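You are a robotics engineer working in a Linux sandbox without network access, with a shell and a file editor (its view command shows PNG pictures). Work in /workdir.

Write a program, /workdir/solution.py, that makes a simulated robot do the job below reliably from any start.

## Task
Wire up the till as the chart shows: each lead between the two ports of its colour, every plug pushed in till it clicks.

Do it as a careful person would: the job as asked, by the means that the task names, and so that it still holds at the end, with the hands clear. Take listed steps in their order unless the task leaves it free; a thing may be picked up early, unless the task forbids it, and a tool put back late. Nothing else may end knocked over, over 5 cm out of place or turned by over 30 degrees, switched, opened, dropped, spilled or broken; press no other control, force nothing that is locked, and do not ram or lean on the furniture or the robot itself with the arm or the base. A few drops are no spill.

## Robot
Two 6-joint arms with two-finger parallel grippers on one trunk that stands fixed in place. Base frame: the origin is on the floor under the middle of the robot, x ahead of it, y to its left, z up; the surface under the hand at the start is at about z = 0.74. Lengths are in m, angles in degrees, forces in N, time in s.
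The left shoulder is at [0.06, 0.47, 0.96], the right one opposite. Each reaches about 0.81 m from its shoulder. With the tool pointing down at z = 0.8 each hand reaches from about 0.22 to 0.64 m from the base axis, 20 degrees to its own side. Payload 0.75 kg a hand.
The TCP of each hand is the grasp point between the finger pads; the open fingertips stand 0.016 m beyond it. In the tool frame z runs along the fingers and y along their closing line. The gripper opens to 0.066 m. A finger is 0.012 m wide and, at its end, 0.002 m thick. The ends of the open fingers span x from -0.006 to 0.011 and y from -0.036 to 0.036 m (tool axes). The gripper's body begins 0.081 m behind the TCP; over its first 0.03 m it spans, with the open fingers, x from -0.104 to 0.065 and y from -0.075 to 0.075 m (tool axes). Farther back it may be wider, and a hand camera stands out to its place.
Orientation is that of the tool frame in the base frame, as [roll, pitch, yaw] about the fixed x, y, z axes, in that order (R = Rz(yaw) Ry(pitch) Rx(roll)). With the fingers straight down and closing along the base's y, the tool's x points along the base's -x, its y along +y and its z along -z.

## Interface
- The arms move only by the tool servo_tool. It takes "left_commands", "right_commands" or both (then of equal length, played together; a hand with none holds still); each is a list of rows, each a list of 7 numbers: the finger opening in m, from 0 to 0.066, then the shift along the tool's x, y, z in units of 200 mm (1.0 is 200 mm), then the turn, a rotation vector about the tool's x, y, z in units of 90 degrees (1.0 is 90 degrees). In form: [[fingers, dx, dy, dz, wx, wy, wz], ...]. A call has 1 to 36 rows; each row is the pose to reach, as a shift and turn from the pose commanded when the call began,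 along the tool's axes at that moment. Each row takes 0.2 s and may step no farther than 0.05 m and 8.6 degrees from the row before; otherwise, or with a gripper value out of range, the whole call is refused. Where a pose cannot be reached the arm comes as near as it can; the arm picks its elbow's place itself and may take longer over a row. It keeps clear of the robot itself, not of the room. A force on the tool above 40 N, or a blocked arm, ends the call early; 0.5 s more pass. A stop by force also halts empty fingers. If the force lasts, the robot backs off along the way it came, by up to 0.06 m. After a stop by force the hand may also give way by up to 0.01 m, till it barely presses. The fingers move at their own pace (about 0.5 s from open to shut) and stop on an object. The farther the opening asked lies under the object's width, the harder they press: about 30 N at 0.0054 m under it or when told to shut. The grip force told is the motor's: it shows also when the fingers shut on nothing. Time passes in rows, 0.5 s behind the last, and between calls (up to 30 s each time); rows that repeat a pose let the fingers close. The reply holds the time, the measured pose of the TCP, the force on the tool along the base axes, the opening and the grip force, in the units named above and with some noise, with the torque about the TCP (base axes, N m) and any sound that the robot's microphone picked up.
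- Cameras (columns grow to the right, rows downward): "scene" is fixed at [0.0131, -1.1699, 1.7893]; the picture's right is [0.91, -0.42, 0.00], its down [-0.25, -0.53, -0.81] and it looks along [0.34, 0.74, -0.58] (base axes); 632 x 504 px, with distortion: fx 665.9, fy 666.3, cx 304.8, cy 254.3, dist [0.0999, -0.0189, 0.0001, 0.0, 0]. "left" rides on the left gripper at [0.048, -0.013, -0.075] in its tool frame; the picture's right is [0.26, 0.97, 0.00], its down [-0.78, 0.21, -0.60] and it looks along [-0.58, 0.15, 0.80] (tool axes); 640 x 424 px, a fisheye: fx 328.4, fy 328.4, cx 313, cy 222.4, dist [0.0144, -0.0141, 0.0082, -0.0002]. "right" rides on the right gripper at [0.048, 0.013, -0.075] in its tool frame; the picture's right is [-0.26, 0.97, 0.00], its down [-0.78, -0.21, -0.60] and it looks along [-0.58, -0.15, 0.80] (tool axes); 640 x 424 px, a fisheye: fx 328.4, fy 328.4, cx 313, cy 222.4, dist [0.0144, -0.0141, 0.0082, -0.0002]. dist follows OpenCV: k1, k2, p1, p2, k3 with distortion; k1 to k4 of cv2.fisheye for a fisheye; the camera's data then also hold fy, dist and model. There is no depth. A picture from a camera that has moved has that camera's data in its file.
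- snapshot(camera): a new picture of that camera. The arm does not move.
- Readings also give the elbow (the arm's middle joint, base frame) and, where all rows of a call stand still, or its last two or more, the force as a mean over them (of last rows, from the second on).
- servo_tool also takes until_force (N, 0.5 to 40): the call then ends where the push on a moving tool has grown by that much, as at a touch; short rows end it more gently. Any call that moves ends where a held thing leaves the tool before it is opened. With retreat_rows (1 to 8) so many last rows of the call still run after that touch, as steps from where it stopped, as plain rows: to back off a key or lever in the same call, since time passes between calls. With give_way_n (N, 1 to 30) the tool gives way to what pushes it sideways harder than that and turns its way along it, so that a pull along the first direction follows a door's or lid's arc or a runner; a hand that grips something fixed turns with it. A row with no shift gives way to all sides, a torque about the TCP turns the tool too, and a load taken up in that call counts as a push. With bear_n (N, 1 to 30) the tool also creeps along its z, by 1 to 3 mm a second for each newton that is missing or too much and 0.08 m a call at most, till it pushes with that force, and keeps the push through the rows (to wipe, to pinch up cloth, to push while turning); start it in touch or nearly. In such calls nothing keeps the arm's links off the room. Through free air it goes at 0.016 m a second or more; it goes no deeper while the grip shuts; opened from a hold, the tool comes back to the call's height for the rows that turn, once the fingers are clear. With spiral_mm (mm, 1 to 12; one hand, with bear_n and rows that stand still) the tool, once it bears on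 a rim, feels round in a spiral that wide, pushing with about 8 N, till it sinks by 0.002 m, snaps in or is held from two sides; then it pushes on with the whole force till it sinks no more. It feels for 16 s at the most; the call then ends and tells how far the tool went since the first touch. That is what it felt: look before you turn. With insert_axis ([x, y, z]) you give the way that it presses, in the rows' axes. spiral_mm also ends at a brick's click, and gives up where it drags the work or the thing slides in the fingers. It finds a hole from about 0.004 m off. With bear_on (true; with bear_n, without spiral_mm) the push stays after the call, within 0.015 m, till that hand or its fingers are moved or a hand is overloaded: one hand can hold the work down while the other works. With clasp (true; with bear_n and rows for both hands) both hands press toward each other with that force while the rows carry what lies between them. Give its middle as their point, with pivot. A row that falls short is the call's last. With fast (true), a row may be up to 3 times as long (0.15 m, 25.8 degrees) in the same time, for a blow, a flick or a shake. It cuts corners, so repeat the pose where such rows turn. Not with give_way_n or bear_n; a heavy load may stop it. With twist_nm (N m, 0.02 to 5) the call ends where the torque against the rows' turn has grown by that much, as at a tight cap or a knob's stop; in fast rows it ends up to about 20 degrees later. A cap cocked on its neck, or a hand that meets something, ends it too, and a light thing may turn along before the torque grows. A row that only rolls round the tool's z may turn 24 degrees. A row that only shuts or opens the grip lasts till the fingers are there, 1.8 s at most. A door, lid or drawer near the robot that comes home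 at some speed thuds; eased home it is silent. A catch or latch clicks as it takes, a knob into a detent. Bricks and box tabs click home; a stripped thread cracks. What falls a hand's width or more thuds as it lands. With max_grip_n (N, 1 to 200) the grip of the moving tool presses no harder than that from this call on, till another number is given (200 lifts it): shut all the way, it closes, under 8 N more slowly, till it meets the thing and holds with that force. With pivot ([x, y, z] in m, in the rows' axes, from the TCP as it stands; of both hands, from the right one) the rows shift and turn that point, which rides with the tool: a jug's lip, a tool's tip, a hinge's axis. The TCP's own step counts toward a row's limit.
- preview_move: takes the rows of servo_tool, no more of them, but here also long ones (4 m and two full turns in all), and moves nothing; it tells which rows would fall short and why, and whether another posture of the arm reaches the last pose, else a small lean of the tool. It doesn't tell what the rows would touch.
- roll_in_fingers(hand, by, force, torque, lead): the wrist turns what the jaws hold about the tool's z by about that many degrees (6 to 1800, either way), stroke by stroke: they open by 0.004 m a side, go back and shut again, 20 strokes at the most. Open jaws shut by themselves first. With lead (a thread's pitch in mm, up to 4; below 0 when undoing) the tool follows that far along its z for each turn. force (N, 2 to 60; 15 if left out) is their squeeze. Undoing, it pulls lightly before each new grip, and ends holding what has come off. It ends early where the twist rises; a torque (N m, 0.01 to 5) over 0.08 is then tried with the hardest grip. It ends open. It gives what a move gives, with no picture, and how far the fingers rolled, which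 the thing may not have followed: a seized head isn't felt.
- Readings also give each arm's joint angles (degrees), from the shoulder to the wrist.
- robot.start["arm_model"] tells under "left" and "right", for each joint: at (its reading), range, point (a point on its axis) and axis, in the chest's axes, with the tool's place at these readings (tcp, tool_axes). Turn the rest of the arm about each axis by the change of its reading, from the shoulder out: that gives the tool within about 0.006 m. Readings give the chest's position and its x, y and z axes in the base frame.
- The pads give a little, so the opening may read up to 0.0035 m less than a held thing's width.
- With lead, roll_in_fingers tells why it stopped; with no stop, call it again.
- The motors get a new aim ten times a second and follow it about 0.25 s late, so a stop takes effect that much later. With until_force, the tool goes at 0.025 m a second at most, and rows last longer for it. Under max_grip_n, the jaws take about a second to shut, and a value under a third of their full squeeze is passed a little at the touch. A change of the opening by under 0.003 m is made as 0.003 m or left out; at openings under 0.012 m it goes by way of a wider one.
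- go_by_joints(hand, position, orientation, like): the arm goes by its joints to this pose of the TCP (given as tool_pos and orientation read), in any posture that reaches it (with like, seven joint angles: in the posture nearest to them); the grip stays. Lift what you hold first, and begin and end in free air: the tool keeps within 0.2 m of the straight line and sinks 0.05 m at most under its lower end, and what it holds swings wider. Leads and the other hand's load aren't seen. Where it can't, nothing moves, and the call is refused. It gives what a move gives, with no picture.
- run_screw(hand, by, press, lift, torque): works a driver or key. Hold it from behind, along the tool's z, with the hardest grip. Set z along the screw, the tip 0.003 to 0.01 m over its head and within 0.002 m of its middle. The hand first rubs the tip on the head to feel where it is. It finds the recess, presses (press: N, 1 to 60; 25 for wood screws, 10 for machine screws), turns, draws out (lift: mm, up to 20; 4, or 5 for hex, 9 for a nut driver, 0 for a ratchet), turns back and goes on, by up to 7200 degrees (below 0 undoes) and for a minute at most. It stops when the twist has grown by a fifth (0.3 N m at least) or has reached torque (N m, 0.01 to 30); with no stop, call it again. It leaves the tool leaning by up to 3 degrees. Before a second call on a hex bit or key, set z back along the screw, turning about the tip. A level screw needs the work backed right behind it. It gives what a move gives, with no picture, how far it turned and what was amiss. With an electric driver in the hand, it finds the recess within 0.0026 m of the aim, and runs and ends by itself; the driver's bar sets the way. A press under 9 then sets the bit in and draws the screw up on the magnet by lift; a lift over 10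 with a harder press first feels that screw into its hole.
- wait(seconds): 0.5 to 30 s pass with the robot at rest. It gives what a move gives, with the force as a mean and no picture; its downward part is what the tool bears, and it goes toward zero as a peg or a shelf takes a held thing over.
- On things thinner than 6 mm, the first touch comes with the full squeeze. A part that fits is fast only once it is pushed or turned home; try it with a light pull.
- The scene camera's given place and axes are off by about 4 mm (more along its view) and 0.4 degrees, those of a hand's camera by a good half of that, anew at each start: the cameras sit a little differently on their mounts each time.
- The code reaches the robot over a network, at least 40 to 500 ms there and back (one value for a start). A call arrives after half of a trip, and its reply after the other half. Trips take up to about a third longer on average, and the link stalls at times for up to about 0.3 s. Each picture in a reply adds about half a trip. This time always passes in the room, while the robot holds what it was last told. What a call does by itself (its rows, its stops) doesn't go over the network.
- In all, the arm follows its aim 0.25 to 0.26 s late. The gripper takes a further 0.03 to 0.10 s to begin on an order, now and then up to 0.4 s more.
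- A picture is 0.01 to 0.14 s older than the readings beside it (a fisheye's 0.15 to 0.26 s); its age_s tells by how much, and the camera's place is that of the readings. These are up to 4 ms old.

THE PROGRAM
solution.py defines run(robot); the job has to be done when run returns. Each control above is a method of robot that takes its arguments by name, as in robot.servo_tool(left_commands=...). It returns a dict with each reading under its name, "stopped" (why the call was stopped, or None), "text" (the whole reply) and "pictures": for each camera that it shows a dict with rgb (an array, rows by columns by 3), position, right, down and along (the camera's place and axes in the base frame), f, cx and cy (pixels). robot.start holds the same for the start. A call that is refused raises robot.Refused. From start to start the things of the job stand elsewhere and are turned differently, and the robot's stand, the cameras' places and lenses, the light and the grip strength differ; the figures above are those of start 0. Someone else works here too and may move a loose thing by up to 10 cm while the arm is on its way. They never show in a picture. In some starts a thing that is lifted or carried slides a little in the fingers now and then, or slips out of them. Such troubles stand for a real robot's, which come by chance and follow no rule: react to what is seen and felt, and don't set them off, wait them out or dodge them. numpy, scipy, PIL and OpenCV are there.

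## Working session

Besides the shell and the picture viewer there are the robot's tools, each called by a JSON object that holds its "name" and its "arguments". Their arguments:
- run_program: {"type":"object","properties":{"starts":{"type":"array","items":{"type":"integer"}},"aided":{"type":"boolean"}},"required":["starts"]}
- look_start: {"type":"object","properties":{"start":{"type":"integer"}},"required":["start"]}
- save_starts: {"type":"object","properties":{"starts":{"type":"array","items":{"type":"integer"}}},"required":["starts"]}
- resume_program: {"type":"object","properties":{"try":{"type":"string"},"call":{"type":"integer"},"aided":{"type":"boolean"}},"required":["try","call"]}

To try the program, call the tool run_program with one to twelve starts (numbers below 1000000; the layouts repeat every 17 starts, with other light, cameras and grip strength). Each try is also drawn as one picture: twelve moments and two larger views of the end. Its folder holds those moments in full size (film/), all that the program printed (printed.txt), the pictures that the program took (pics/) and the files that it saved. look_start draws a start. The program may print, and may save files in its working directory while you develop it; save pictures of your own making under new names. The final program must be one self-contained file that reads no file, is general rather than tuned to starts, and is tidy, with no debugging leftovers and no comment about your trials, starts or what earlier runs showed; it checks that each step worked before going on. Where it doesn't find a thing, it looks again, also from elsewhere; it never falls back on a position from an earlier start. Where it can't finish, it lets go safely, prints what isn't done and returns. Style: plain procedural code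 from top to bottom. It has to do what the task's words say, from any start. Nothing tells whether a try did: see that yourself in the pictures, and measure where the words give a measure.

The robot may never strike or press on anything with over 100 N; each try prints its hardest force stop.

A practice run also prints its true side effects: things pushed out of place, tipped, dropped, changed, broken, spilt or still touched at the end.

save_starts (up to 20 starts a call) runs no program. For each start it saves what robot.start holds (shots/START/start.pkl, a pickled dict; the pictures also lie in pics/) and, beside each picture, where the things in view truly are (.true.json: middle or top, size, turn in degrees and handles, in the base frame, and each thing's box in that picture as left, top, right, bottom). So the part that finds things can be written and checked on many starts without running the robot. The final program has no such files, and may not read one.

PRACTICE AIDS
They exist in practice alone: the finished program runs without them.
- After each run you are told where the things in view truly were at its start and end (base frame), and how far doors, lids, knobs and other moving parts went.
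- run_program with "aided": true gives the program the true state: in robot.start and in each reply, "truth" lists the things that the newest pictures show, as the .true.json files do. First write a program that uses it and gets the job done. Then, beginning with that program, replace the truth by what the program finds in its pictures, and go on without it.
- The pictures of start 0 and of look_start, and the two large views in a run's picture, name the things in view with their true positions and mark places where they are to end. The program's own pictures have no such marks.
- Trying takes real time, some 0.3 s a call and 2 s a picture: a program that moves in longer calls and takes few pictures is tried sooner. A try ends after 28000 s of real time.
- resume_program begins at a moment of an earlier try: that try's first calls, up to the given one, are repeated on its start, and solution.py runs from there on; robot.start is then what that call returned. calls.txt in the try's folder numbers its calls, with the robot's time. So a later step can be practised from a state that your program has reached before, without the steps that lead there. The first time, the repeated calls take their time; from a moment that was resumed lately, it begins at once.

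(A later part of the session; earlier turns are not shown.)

{"name": "run_program", "arguments": {"starts": [0,1,3,6,7,8], "aided": true}}

```text
start 0: the program ran to its end; ended at 1135 s after 451 calls; force stops 0; side effects: none; picture: runs/033_start0/film.png
truly, at the start (base frame, m): yellow lead middle [0.45, 0.235, 0.743]; yellow plug middle [0.405, 0.101, 0.746], turned 164.0 degrees; yellow plug middle [0.451, 0.087, 0.746], turned 164.0 degrees; red lead middle [0.376, 0.342, 0.743]; red plug middle [0.338, 0.202, 0.746], turned 174.0 degrees; red plug middle [0.386, 0.197, 0.746], turned 175.0 degrees; blue lead middle [0.28, -0.233, 0.743]; blue plug middle [0.259, -0.089, 0.746], turned -1.0 degrees; blue plug middle [0.307, -0.09, 0.746], turned -1.0 degrees; green lead middle [0.364, -0.125, 0.743]; green plug middle [0.276, -0.01, 0.746], turned 26.0 degrees; green plug middle [0.319, 0.011, 0.746], turned 26.0 degrees; receipt printer middle [0.582, 0.152, 0.807], turned -90.0 degrees; till computer middle [0.619, -0.083, 0.868], turned -90.0 degrees
truly, at the end (base frame, m): yellow lead middle [0.368, 0.291, 0.755]; yellow plug middle [0.477, 0.199, 0.785], turned -88.0 degrees; yellow plug middle [0.48, 0.299, 0.785], turned -88.0 degrees; red lead middle [0.361, 0.027, 0.759]; red plug middle [0.503, -0.084, 0.785], turned -90.0 degrees; red plug middle [0.477, 0.149, 0.785], turned -88.0 degrees; blue lead middle [0.353, 0.025, 0.759]; blue plug middle [0.478, 0.099, 0.785], turned -90.0 degrees; blue plug middle [0.502, -0.015, 0.784], turned -87.0 degrees; green lead middle [0.385, -0.24, 0.758]; green plug middle [0.503, -0.156, 0.784], turned -85.0 degrees; green plug middle [0.49, -0.267, 0.784], turned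 -117.0 degrees; counter scale middle [0.572, -0.368, 0.788], turned -115.0 degrees; cash drawer middle [0.638, 0.382, 0.785], turned -91.0 degrees
0118
[364]    check_port -> True [520.3 -86.7 786.4] [0. 0. 1.] tip [-25.8   1.9   3. ]
[376]    TOUCH till red right 2.7,-0.2,-0.5(2.4) => None
   [385] !! stopped=None heard=snap []
[385]    PRESS till red right 3.2(1/-2) 3.4(4/5) ~5.2(-8/-2) ~8.0(-7/-9) ~8.8(-6/-1) ~9.4(-8/-0) ~10.3(-6/-6) ~11.8(-7/-6) ~12.3(-3/-0) [12.3 -0.2 -0. ] [-0. -5. -1.] 13 => True
          TRUE depth 9.0 y -1.0 z 0.785 plug yaw 1.0 tilt 90 dev [0.619, -0.083] 0.0
[391]    plug_in -> True
[391] t=988.4 pick blue [234.2 -69.3 747.8] [  2.1  -0.6 119.5] right t35 l0 a-4 s14 -> None 3.9
[393]    sight -> blue [231.9 -64.9 745.2] [ -0.2  -1.6 120.2] rim 0.068 [([0.232, -0.067, 0.746], 31.0, 90), ([0.502, -0.016, 0.784], -85.0, 92)]
[395]    sight -> blue [232.6 -65.8 746.1] [ -0.   -1.5 120.4] rim 0.066 [([0.232, -0.067, 0.746], 31.0, 90), ([0.502, -0.016, 0.784], -85.0, 92)]
[402]    check_load -> True [ 2.7  0.4 12.6] tilt 35.3 side False firm True w 0.016
[402]    pick -> [ 2.7  0.4 12.6] tilt 35.3 side False firm True w 0.016
[402] t=1012.7 lay_down [ 2.7  0.4 12.6] tilt 35.3 side False firm True w 0.016
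[409]    lay_down -> ['blue [372.3  84.1 746.4] [-0.6  0.3 60.8]']
[409] t=1029.7 pick blue [372.3  84.1 746.4] [-0.6  0.3 60.8] left t25 l0 a-4 s14 -> printer 0.0
[412]    sight -> blue [369.7  81.7 746.4] [ 1.1 -1.6 61.5] rim 0.082 [([0.368, 0.084, 0.746], -28.0, 90), ([0.502, -0.016, 0.784], -85.0, 92)]
[414]    sight -> blue [369.8  82.1 746.2] [ 2.2 -2.2 61.7] rim 0.078 [([0.368, 0.084, 0.746], -28.0, 90), ([0.502, -0.016, 0.784], -85.0, 92)]
[419]    check_load -> True [-0.2  0.9 12.8] tilt 23.8 side False firm True w 0.016
[419]    pick -> [-0.2  0.9 12.8] tilt 23.8 side False firm True w 0.016
[419] t=1054.8 plug_in left printer blue room 22
[422]    check_load -> True [-0.3  0.9 13. ] tilt 23.6 side False firm True w 0.016
[422]    check_port -> True [495.2  98.9 785.7] [ 0.   0.  -0.6] tip [-42.    1.1   4. ]
[424]    check_load -> True [-0.2  0.9 13. ] tilt 23.8 side False firm True w 0.016
[424]    check_port -> True [495.9  99.3 785.5] [ 0.   0.  -0.7] tip [-26.7  -0.8   2. ]
[434]    TOUCH printer blue left 0.5,-0.3,0.0(1.9) => None
   [444] !! stopped=None heard=snap []
[444]    PRESS printer blue left 1.2(-6/3) 1.5(-4/3) 1.7(-1/3) ~4.1(-11/2) ~5.3(-8/-0) ~6.5(-5/-1) ~7.7(-10/-0) ~8.9(-8/0) ~9.5(-5/0) ~10.7(-10/-2) [10.7 -1.8 -0.1] [-2. 11. -3.] 9 => True
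          TRUE depth 8.6 y 0.8 z 0.785 plug yaw -1.0 tilt 90 dev [0.583, 0.151] 1.0
[450]    plug_in -> True

start 1: the program ran to its end; ended at 822 s after 397 calls; force stops 0; side effects: none; picture: runs/033_start1/film.png
truly, at the start (base frame, m): yellow lead middle [0.332, 0.072, 0.743]; yellow plug middle [0.35, -0.076, 0.746], turned -160.0 degrees; yellow plug middle [0.394, -0.057, 0.746], turned -171.0 degrees; red lead middle [0.314, 0.183, 0.745]; red plug middle [0.271, 0.036, 0.747], turned 168.0 degrees; red plug middle [0.322, 0.048, 0.746], turned 171.0 degrees; blue lead middle [0.246, -0.268, 0.743]; blue plug middle [0.233, -0.124, 0.746], turned -5.0 degrees; blue plug middle [0.281, -0.128, 0.746], turned -5.0 degrees; green lead middle [0.406, -0.349, 0.743]; green plug middle [0.412, -0.204, 0.746], turned -12.0 degrees; green plug middle [0.459, -0.214, 0.746], turned -12.0 degrees; receipt printer middle [0.58, -0.01, 0.807], turned -90.0 degrees; till computer middle [0.602, -0.231, 0.868], turned -88.0 degrees; cash drawer middle [0.594, 0.224, 0.785], turned -85.0 degrees; counter scale middle [0.59, -0.486, 0.788], turned -91.0 degrees
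truly, at the end (base frame, m): yellow lead middle [0.332, 0.042, 0.758]; yellow plug middle [0.479, 0.038, 0.785], turned -90.0 degrees; yellow plug middle [0.445, 0.126, 0.785], turned -83.0 degrees; red lead middle [0.355, -0.104, 0.762]; red plug middle [0.486, -0.236, 0.785], turned -87.0 degrees; red plug middle [0.479, -0.012, 0.784], turned -89.0 degrees; blue lead middle [0.342, -0.121, 0.758]; blue plug middle [0.479, -0.063, 0.784], turned -87.0 degrees; blue plug middle [0.483, -0.165, 0.784], turned -89.0 degrees; green lead middle [0.354, -0.375, 0.761]; green plug middle [0.474, -0.43, 0.786], turned -89.0 degrees; green plug middle [0.488, -0.307, 0.784], turned -83.0 degrees; counter scale middle [0.59, -0.486, 0.788], turned -91.0 degrees
0.0
[323]    sight -> red [375.9 -48.9 746. ] [ -0.2  -0.4 -40.3] rim 0.073 [([0.241, -0.049, 0.746], -171.0, 90), ([0.37, -0.046, 0.747], -130.0, 89)]
[325]    sight -> red [375.8 -48.8 746.8] [ -1.4   0.1 -40.5] rim 0.071 [([0.241, -0.049, 0.746], -171.0, 90), ([0.37, -0.046, 0.747], -130.0, 89)]
[330]    check_load -> True [-0.8 -0.7 12.8] tilt 24.2 side False firm True w 0.0117
[330]    pick -> [-0.8 -0.7 12.8] tilt 24.2 side False firm True w 0.0117
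[330] t=704.0 plug_in right printer red room 8
[333]    check_load -> True [-0.4 -0.5 11.6] tilt 25.9 side False firm True w 0.0117
[333]    check_port -> True [499.  -13.7 785.9] [0.  0.  0.4] tip [-45.2   2.6   3.8]
[335]    check_load -> True [-0.3 -0.5 11.6] tilt 25.6 side False firm True w 0.0117
[335]    check_port -> True [499.7 -13.7 785.8] [0.  0.  0.7] tip [-27.8   0.1   1.1]
[346]    TOUCH printer red right 0.8,-0.0,-0.2(2.6) => None
   [353] !! stopped=None heard=snap []
[353]    PRESS printer red right 1.9(-10/5) 2.2(-7/5) 3.0(-16/6) 3.2(-14/8) ~5.7(-10/-2) ~7.5(-7/-5) ~8.8(-6/-3) [ 8.8  0.5 -0.5] [ -3. -14.  -2.] 10 => True
          TRUE depth 10.0 y -0.2 z 0.785 plug yaw 1.0 tilt 91 dev [0.584, -0.01] 1.0
[359]    plug_in -> True
[359] t=751.0 pick red [246.9 -50.  747.9] [  1.4  -0.6 -81. ] right t15 l-10 a-4 s14 -> till 0.9
[361]    sight -> red [245.7 -53.7 746.8] [ -0.6   0.8 -81.5] rim 0.080 [([0.24, -0.051, 0.746], -170.0, 90), ([0.479, -0.012, 0.784], -89.0, 91)]
[363]    sight -> red [245.9 -54.1 746.4] [  0.4  -0.4 -80.7] rim 0.079 [([0.24, -0.051, 0.746], -170.0, 90), ([0.479, -0.012, 0.784], -89.0, 91)]
[368]    check_load -> True [-0.8 -0.7 11.8] tilt 8.6 side False firm True w 0.012
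[368]    pick -> [-0.8 -0.7 11.8] tilt 8.6 side False firm True w 0.012
[368] t=766.3 plug_in right till red room 30
[371]    check_load -> True [-0.3 -0.4 10.9] tilt 9.5 side False firm True w 0.012
[371]    check_port -> True [ 506.5 -236.5  786.1] [0.  0.  2.2] tip [-42.4  -0.7   5.6]
[373]    check_load -> True [-0.3 -0.5 11.1] tilt 8.9 side False firm True w 0.012
[373]    check_port -> True [ 506.7 -236.2  786.2] [0.  0.  2.2] tip [-25.3   0.5   3.1]
[383]    TOUCH till red right 1.2,0.1,0.4(1.5) => None
   [390] !! stopped=None heard=snap []
[390]    PRESS till red right 2.1(0/-6) 2.3(4/-5) 2.6(7/3) ~4.7(1/-4) ~6.1(0/-3) ~7.6(-0/-0) ~8.7(1/1) [ 8.7 -0.1  0.1] [ 1. -2. -1.] 14 => True
          TRUE depth 8.9 y -0.9 z 0.785 plug yaw 3.0 tilt 90 dev [0.602, -0.231] 2.0
[396]    plug_in -> True

start 3: the program ran to its end; ended at 5812 s after 2257 calls; force stops 1, the hardest at 49 N; side effects: none; picture: runs/033_start3/film.png
truly, at the start (base frame, m): yellow lead middle [0.423, 0.2, 0.743]; yellow plug middle [0.371, 0.068, 0.746], turned 158.0 degrees; yellow plug middle [0.416, 0.05, 0.746], turned 158.0 degrees; red lead middle [0.299, 0.12, 0.743]; red plug middle [0.28, -0.024, 0.746], turned -178.0 degrees; red plug middle [0.328, -0.022, 0.746], turned -178.0 degrees; blue lead middle [0.264, -0.337, 0.743]; blue plug middle [0.281, -0.194, 0.746], turned -16.0 degrees; blue plug middle [0.327, -0.207, 0.746], turned -16.0 degrees; green lead middle [0.377, -0.237, 0.743]; green plug middle [0.304, -0.111, 0.746], turned 18.0 degrees; green plug middle [0.35, -0.096, 0.746], turned 18.0 degrees; till computer middle [0.599, -0.146, 0.868], turned -88.0 degrees; receipt printer middle [0.562, 0.084, 0.807], turned -90.0 degrees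; cash drawer middle [0.6, 0.324, 0.785], turned -88.0 degrees
truly, at the end (base frame, m): yellow lead middle [0.394, 0.129, 0.759]; yellow plug middle [0.574, 0.131, 0.785], turned -98.0 degrees; yellow plug middle [0.447, 0.233, 0.785], turned -86.0 degrees; red lead middle [0.401, -0.009, 0.76]; red plug middle [0.483, -0.149, 0.784], turned -90.0 degrees; red plug middle [0.565, 0.082, 0.784], turned -99.0 degrees; blue lead middle [0.318, -0.054, 0.752]; blue plug middle [0.429, 0.014, 0.746], turned -92.0 degrees; blue plug middle [0.48, -0.078, 0.784], turned -93.0 degrees; green lead middle [0.361, -0.301, 0.758]; green plug middle [0.508, -0.334, 0.784], turned -93.0 degrees; receipt printer middle [0.669, 0.064, 0.807], turned -100.0 degrees; cash drawer middle [0.6, 0.324, 0.785], turned -88.0 degrees; till computer middle [0.599, -0.146, 0.868], turned -88.0 degrees; counter scale middle [0.622, -0.393, 0.788], turned -92.0 degrees
H printer blue left -0.7,0.2,0.2(1.9) => None
[2206]    PRESS printer blue left 0.2(-1/-13) 0.4(9/-14) 0.7(15/4) ~1.8(7/3) ~3.1(15/-25) ~3.2(23/-11) ~4.3(9/-7) ~5.2(19/-19) ~6.2(2/-18) ~6.7(9/-7) ~7.1(8/-19) ~7.9(21/-8) ~9.2(-2/3) ~9.9(9/1) ~10.7(16/-5) ~11.0(13/1) ~11.9(18/-3) ~13.0(8/-11) ~13.5(11/-2) ~15.2(9/-2) ~18.1(-3/3) [18.1 -3.8  1.3] [3. 5. 4.] 22 => False
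          TRUE depth 3.5 y 1.8 z 0.786 plug yaw -18.0 tilt 87 dev [0.665, 0.069] -13.0
[2212]    check_load -> True [ 2.2  0.4 15.8] tilt 22.7 side False firm True w 0.016
[2212]    check_port -> True [558.7  48.9 785.6] [  0.    0.  -17.6] tip [-43.3  -1.8   3.8]
[2214]    check_load -> True [ 2.3  0.3 15.5] tilt 22.9 side False firm True w 0.016
[2214]    check_port -> True [558.8  49.1 785.4] [  0.    0.  -17.9] tip [-25.6  -1.    3.9]
[2221]    TOUCH printer blue left -1.3,-0.3,2.1(0.8) => None
[2240]    PRESS printer blue left -0.5(2/-9) 0.0(14/-7) 0.7(14/3) 0.8(10/5) 0.8(7/-1) ~2.3(3/-6) ~3.1(1/-2) ~4.7(11/-14) ~5.0(15/1) ~6.5(2/-6) ~7.9(4/-6) ~8.9(15/-19) ~10.0(-5/-9) ~11.5(8/-2) ~12.2(8/0) ~14.6(-9/-13) ~15.6(7/-7) ~16.2(8/-3) ~17.6(3/-15) [17.6 -0.5  0.1] [-15.   9.   1.] 4 => False
          TRUE depth -0.4 y 16.5 z 0.786 plug yaw -17.0 tilt 88 dev [0.669, 0.064] -10.0
[2246]    check_load -> True [ 2.4  0.3 15.3] tilt 22.8 side False firm True w 0.016
[2246]    check_port -> False [558.8  49.1 785.4] [  0.    0.  -17.9] tip [-41.7   1.3   3.2]
Trying again: the blue port of the printer is not where it was.
[2246] t=5791.7 lay_down [ 2.4  0.3 15.3] tilt 22.8 side False firm True w 0.016
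[2253]    lay_down -> ['blue [433.1  12.9 745.3] [-1.9 -2.6 -2.7]']
[2253] t=5803.6 find_again printer[558.8  49.1 785.4] [  0.    0.  -17.9]
[2257]    MOVED printer blue [558.8  49.1 785.4] [  0.    0.  -17.9] -> [574.1  28.8 784.2] [  0.   -0.1 -10. ]
[2257]    find_again -> [574.1  28.8 784.2] [  0.   0. -10.]
Traceback (most recent call last):
  File "solution.py", line 1416, in run
    try: main(Rec(robot))
         ~~~~^^^^^^^^^^^^
  File "solution.py", line 1503, in main
    def main(robot): job(robot)
                     ~~~^^^^^^^
  File "solution.py", line 1382, in job
    wire_up(robot)
    ~~~~~~~^^^^^^^
  File "solution.py", line 1368, in wire_up
    plug, grip = next_plug(robot, rounds)
                 ~~~~~~~~~^^^^^^^^^^^^^^^
  File "solution.py", line 1501, in next_plug
    if BUDGET[0]<0: raise SystemError('budget')
                    ^^^^^^^^^^^^^^^^^^^^^^^^^^^
SystemError: budget

start 6: the program ran to its end; ended at 954 s after 397 calls; force stops 0; side effects: none; picture: runs/033_start6/film.png
truly, at the start (base frame, m): yellow lead middle [0.475, 0.273, 0.743]; yellow plug middle [0.433, 0.132, 0.746], turned 173.0 degrees; yellow plug middle [0.48, 0.126, 0.746], turned 173.0 degrees; red lead middle [0.274, 0.239, 0.743]; red plug middle [0.303, 0.097, 0.746], turned -159.0 degrees; red plug middle [0.348, 0.114, 0.746], turned -159.0 degrees; blue lead middle [0.386, -0.149, 0.744]; blue plug middle [0.449, -0.019, 0.746], turned -35.0 degrees; blue plug middle [0.489, -0.047, 0.746], turned -35.0 degrees; green lead middle [0.427, -0.162, 0.744]; green plug middle [0.33, -0.055, 0.747], turned 34.0 degrees; green plug middle [0.366, -0.03, 0.747], turned 33.0 degrees; receipt printer middle [0.619, 0.083, 0.807],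 turned -93.0 degrees; till computer middle [0.645, -0.144, 0.868], turned -91.0 degrees; cash drawer middle [0.69, 0.348, 0.785], turned -80.0 degrees
truly, at the end (base frame, m): yellow lead middle [0.398, 0.21, 0.759]; yellow plug middle [0.518, 0.135, 0.785], turned -94.0 degrees; yellow plug middle [0.551, 0.236, 0.785], turned -79.0 degrees; red lead middle [0.392, -0.031, 0.762]; red plug middle [0.529, -0.142, 0.785], turned -92.0 degrees; red plug middle [0.516, 0.084, 0.784], turned -90.0 degrees; blue lead middle [0.418, -0.092, 0.763]; blue plug middle [0.514, 0.035, 0.784], turned -94.0 degrees; blue plug middle [0.53, -0.074, 0.784], turned -87.0 degrees; green lead middle [0.423, -0.244, 0.772]; green plug middle [0.527, -0.213, 0.785], turned -87.0 degrees; green plug middle [0.524, -0.347, 0.785], turned -98.0 degrees; counter scale middle [0.635, -0.412, 0.788], turned -94.0 degrees
True [ 547.  -145.4  786. ] [ 0.  0. -0.] tip [-26.3   0.1   0.4]
[319]    TOUCH till red right 2.7,0.0,-0.3(1.9) => None
   [324] !! stopped=None heard=snap []
[324]    PRESS till red right 2.8(-0/2) 3.1(-1/1) ~6.1(-6/-4) ~7.6(-5/-0) ~9.8(-6/-7) [ 9.8  0.1 -0.3] [ -7. -10.  -0.] 5 => True
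          TRUE depth 9.0 y -1.0 z 0.785 plug yaw 1.0 tilt 89 dev [0.645, -0.144] -1.0
[330]    plug_in -> True
[330] t=788.5 pick blue [448.1 -50.8 746.4] [-2.4 -0.  73. ] right t15 l-10 a-4 s14 -> None 4.2
[332]    sight -> blue [446.5 -49.3 746.2] [-6.3 -1.1 72.2] rim 0.085 [([0.443, -0.048, 0.746], -17.0, 90), ([0.53, -0.074, 0.784], -86.0, 92)]
[334]    sight -> blue [446.3 -49.7 747. ] [-1.3 -1.6 72.8] rim 0.086 [([0.443, -0.048, 0.746], -17.0, 90), ([0.53, -0.074, 0.784], -86.0, 92)]
[339]    check_load -> True [-0.1  0.4 12.2] tilt 13.7 side False firm True w 0.0158
[339]    pick -> [-0.1  0.4 12.2] tilt 13.7 side False firm True w 0.0158
[339] t=805.9 lay_down [-0.1  0.4 12.2] tilt 13.7 side False firm True w 0.0158
[346]    lay_down -> ['blue [343.6  65.8 748. ] [ 2.5  1.3 69.4]']
[346] t=820.9 pick blue [343.6  65.8 748. ] [ 2.5  1.3 69.4] left t25 l0 a-4 s14 -> printer 0.0
[349]    sight -> blue [343.6  66.8 746. ] [ 1.5  0.8 68.8] rim 0.079 [([0.34, 0.067, 0.747], -21.0, 87), ([0.53, -0.074, 0.784], -86.0, 92)]
[351]    sight -> blue [343.5  67.6 746.1] [ 2.3  0.  68.7] rim 0.074 [([0.34, 0.067, 0.747], -21.0, 87), ([0.53, -0.074, 0.784], -86.0, 92)]
[358]    check_load -> True [-2.3  0.7 14.3] tilt 26.4 side False firm True w 0.0158
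[358]    pick -> [-2.3  0.7 14.3] tilt 26.4 side False firm True w 0.0158
[358] t=850.2 plug_in left printer blue room 9
[361]    check_load -> True [-2.   0.5 13.7] tilt 26.2 side False firm True w 0.016
[361]    check_port -> True [532.4  34.4 785.7] [ 0.   0.  -4.3] tip [-43.8   1.6   3.1]
[363]    check_load -> True [-2.1  0.5 13.6] tilt 25.9 side False firm True w 0.016
[363]    check_port -> True [531.8  34.4 785.9] [ 0.   0.  -4.6] tip [-24.6  -1.4   2.3]
[375]    TOUCH printer blue left 1.1,-0.0,-1.0(2.5) => None
   [390] !! stopped=None heard=snap []
[390]    PRESS printer blue left 1.9(-16/4) 2.1(-14/4) 2.3(-24/6) ~4.3(-22/0) ~6.3(-32/-14) ~7.3(-38/-3) ~8.4(-35/-1) ~9.3(-29/-1) ~9.8(-30/-4) ~10.9(-31/-9) ~11.7(-23/5) ~13.8(-34/1) ~15.5(-32/-9) ~17.8(-24/-3) ~19.6(-27/5) [19.6 -3.1  3. ] [ 5.  4. -2.] 21 => True
          TRUE depth 7.3 y 1.1 z 0.784 plug yaw -5.0 tilt 93 dev [0.622, 0.082] -1.0
[396]    plug_in -> True

start 7: the program ran to its end; ended at 3282 s after 1110 calls; force stops 0; side effects: none; picture: runs/033_start7/film.png
truly, at the start (base frame, m): yellow lead middle [0.348, 0.148, 0.743]; yellow plug middle [0.341, 0.002, 0.746], turned -173.0 degrees; yellow plug middle [0.389, 0.007, 0.746], turned -173.0 degrees; red lead middle [0.239, 0.197, 0.743]; red plug middle [0.235, 0.052, 0.746], turned -172.0 degrees; red plug middle [0.283, 0.059, 0.746], turned -172.0 degrees; blue lead middle [0.252, -0.198, 0.743]; blue plug middle [0.239, -0.054, 0.746], turned -4.0 degrees; blue plug middle [0.287, -0.057, 0.746], turned -4.0 degrees; green lead middle [0.364, -0.21, 0.743]; green plug middle [0.341, -0.067, 0.746], turned 0.0 degrees; green plug middle [0.389, -0.067, 0.746], turned 0.0 degrees; till computer middle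 [0.592, -0.145, 0.868], turned -87.0 degrees; receipt printer middle [0.555, 0.078, 0.807], turned -90.0 degrees; counter scale middle [0.584, -0.413, 0.788], turned -93.0 degrees; cash drawer middle [0.631, 0.317, 0.785], turned -88.0 degrees
truly, at the end (base frame, m): yellow lead middle [0.331, 0.207, 0.758]; yellow plug middle [0.45, 0.127, 0.785], turned -90.0 degrees; yellow plug middle [0.479, 0.225, 0.785], turned -86.0 degrees; red lead middle [0.332, -0.047, 0.767]; red plug middle [0.476, -0.151, 0.786], turned -87.0 degrees; red plug middle [0.448, 0.077, 0.785], turned -90.0 degrees; blue lead middle [0.326, -0.174, 0.751]; blue plug middle [0.237, -0.049, 0.746], turned 3.0 degrees; blue plug middle [0.472, -0.082, 0.785], turned -83.0 degrees; green lead middle [0.354, -0.296, 0.76]; green plug middle [0.479, -0.222, 0.785], turned -84.0 degrees; green plug middle [0.471, -0.351, 0.784], turned -93.0 degrees; cash drawer middle [0.631, 0.317, 0.785], turned -88.0 degrees; counter scale middle [0.585, -0.413, 0.788], turned -93.0 degrees; receipt printer middle [0.555, 0.077, 0.807], turned -90.0 degrees
tilt 7.7 side False firm True w 0.0118
[356]    check_port -> True [ 487.3 -155.9  786.4] [0.  0.  2.7] tip [-40.2   0.6   5.6]
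[358]    check_load -> True [-1.8  0.6 11.7] tilt 6.9 side False firm True w 0.0118
[358]    check_port -> True [ 487.4 -156.1  786.4] [0.  0.  2.7] tip [-25.6  -0.2   2.1]
[370]    TOUCH till red right 2.4,0.2,-0.4(1.3) => None
   [377] !! stopped=None heard=snap []
[377]    PRESS till red right 2.5(3/2) 3.5(-3/0) 4.0(-4/4) ~6.2(-7/-3) ~7.8(-5/-1) ~9.5(-10/2) ~10.9(-8/-6) [10.9 -0.2 -0.4] [-6. -8. -3.] 8 => True
          TRUE depth 8.8 y 0.1 z 0.786 plug yaw 3.0 tilt 89 dev [0.592, -0.145] 3.0
[383]    plug_in -> True
[383] t=914.1 pick blue [234.7 -62.8 746.3] [ 0.8 -2.4 92.3] right t35 l20 a-9 s8 -> printer 2.6
Trying again: the blue plug is not where it was.
[385] t=921.8 search blue
[387]    MOVED printer blue [460.9  21.2 785.9] [ 0.   0.  -2.7] -> [468.2  21.5 782.1] [-0.1  0.  -1. ]
Trying again: no loose blue plug was found.
[436] t=1089.5 search blue
Trying again: no loose blue plug was found.
[486] t=1248.2 search blue
Trying again: no loose blue plug was found.
[538] t=1417.5 search blue
Trying again: no loose blue plug was found.
[590] t=1587.9 search blue
Trying again: no loose blue plug was found.
[642] t=1757.6 search blue
Trying again: no loose blue plug was found.
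[694] t=1926.2 search blue
Trying again: no loose blue plug was found.
[746] t=2095.2 search blue
Trying again: no loose blue plug was found.
[798] t=2264.4 search blue
Trying again: no loose blue plug was found.
[850] t=2432.7 search blue
Trying again: no loose blue plug was found.
[902] t=2601.8 search blue
Trying again: no loose blue plug was found.
[954] t=2772.4 search blue
Trying again: no loose blue plug was found.
[1006] t=2942.1 search blue
Trying again: no loose blue plug was found.
[1058] t=3111.3 search blue
Trying again: no loose blue plug was found.
Traceback (most recent call last):
  File "solution.py", line 1416, in run
    try: main(Rec(robot))
         ~~~~^^^^^^^^^^^^
  File "solution.py", line 1503, in main
    def main(robot): job(robot)
                     ~~~^^^^^^^
  File "solution.py", line 1382, in job
    wire_up(robot)
    ~~~~~~~^^^^^^^
  File "solution.py", line 1368, in wire_up
    plug, grip = next_plug(robot, rounds)
                 ~~~~~~~~~^^^^^^^^^^^^^^^
  File "solution.py", line 1501, in next_plug
    if BUDGET[0]<0: raise SystemError('budget')
                    ^^^^^^^^^^^^^^^^^^^^^^^^^^^
SystemError: budget

start 8: the program ran to its end; ended at 1173 s after 485 calls; force stops 0; side effects: none; picture: runs/033_start8/film.png
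truly, at the start (base frame, m): yellow lead middle [0.45, 0.122, 0.743]; yellow plug middle [0.372, -0.003, 0.746], turned 157.0 degrees; yellow plug middle [0.416, -0.022, 0.746], turned 157.0 degrees; red lead middle [0.346, 0.17, 0.743]; red plug middle [0.275, 0.044, 0.746], turned 160.0 degrees; red plug middle [0.32, 0.027, 0.746], turned 160.0 degrees; blue lead middle [0.323, -0.256, 0.743]; blue plug middle [0.262, -0.125, 0.746], turned 15.0 degrees; blue plug middle [0.309, -0.112, 0.746], turned 15.0 degrees; green lead middle [0.448, -0.27, 0.743]; green plug middle [0.387, -0.139, 0.746], turned 15.0 degrees; green plug middle [0.433, -0.126, 0.746], turned 15.0 degrees; till computer middle [0.579, -0.139, 0.868], turned -93.0 degrees; receipt printer middle [0.616, 0.09, 0.807], turned -87.0 degrees; counter scale middle [0.595, -0.409, 0.788], turned -99.0 degrees
truly, at the end (base frame, m): yellow lead middle [0.364, 0.179, 0.76]; yellow plug middle [0.51, 0.134, 0.785], turned -88.0 degrees; yellow plug middle [0.501, 0.234, 0.785], turned -87.0 degrees; red lead middle [0.358, -0.009, 0.759]; red plug middle [0.463, -0.132, 0.785], turned -94.0 degrees; red plug middle [0.512, 0.083, 0.785], turned -86.0 degrees; blue lead middle [0.354, -0.005, 0.758]; blue plug middle [0.514, 0.034, 0.784], turned -89.0 degrees; blue plug middle [0.468, -0.063, 0.784], turned -92.0 degrees; green lead middle [0.343, -0.282, 0.759]; green plug middle [0.459, -0.204, 0.784], turned -89.0 degrees; green plug middle [0.496, -0.332, 0.785], turned -103.0 degrees; counter scale middle [0.599, -0.408, 0.788], turned -101.0 degrees; cash drawer middle [0.656, 0.323, 0.785], turned -89.0 degrees
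5.8] [ 0.   0.  -2.8] tip [-25.2  -0.5   2.1]
[404]    TOUCH till red right 1.3,-0.0,0.1(1.8) => None
   [413] !! stopped=None heard=snap []
[413]    PRESS till red right 2.1(-8/3) 2.1(-6/4) 2.4(-6/1) ~4.8(-12/0) ~5.7(-8/2) ~6.2(-8/2) ~6.8(-7/1) ~8.5(-8/0) ~9.9(-8/5) [ 9.9  0.2 -0.1] [ 5. -2. -0.] 14 => True
          TRUE depth 8.8 y 0.9 z 0.785 plug yaw -3.0 tilt 89 dev [0.579, -0.139] -3.0
[419]    plug_in -> True
[419] t=1012.6 pick blue [212.3 -76.5 746.5] [  0.   -0.4 111.8] right t15 l20 a-4 s8 -> None 4.9
[421]    sight -> blue [209.6 -76.2 744.5] [  9.   -0.6 113.6] rim 0.072 [([0.216, -0.079, 0.746], 23.0, 90), ([0.468, -0.063, 0.785], -91.0, 91)]
[423]    sight -> blue [210.4 -76.8 745. ] [  5.4  -1.9 113.1] rim 0.076 [([0.216, -0.079, 0.746], 23.0, 90), ([0.468, -0.063, 0.785], -91.0, 91)]
[430]    check_load -> True [ 0.2  0.  12.7] tilt 15.7 side False firm True w 0.016
[430]    pick -> [ 0.2  0.  12.7] tilt 15.7 side False firm True w 0.016
[430] t=1033.9 lay_down [ 0.2  0.  12.7] tilt 15.7 side False firm True w 0.016
[437]    lay_down -> ['blue [294.8  89.  746.4] [ 0.   0.3 56.9]']
[437] t=1049.9 pick blue [294.8  89.  746.4] [ 0.   0.3 56.9] left t25 l0 a-4 s14 -> printer 0.0
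[440]    sight -> blue [294.9  90.  744.2] [ 0.9 -0.8 57. ] rim 0.080 [([0.299, 0.087, 0.746], -33.0, 90), ([0.468, -0.063, 0.785], -91.0, 91)]
[442]    sight -> blue [294.4  90.8 744. ] [ 1.5 -2.7 57.1] rim 0.073 [([0.299, 0.087, 0.746], -33.0, 90), ([0.468, -0.063, 0.785], -91.0, 91)]
[448]    check_load -> True [-2.   1.5 17. ] tilt 22.8 side False firm True w 0.016
[448]    pick -> [-2.   1.5 17. ] tilt 22.8 side False firm True w 0.016
[448] t=1074.8 plug_in left printer blue room 8
[451]    check_load -> True [-2.   1.6 17. ] tilt 22.2 side False firm True w 0.016
[451]    check_port -> True [523.9  39.  785.2] [0.  0.  1.8] tip [-44.2   0.7   3.7]
[453]    check_load -> True [-1.7  1.4 16.4] tilt 22.5 side False firm True w 0.016
[453]    check_port -> True [523.7  39.3 785.2] [0.  0.  1.6] tip [-26.1  -0.4   1.2]
[464]    TOUCH printer blue left 1.8,-0.4,0.3(2.7) => None
   [478] !! stopped=None heard=snap []
[478]    PRESS printer blue left 2.0(-20/5) 2.1(-16/6) ~4.6(-18/1) ~5.4(-16/8) ~6.2(-14/1) ~6.4(-16/-2) ~7.1(-21/-1) ~7.7(-17/-0) ~8.2(-19/-6) ~9.2(-17/5) ~10.2(-12/-1) ~11.4(-18/2) ~12.4(-17/2) ~13.5(-23/8) [13.5 -1.2 -1.5] [8. 1. 2.] 23 => True
          TRUE depth 7.7 y -0.5 z 0.784 plug yaw 1.0 tilt 93 dev [0.618, 0.09] 3.0
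[484]    plug_in -> True
```

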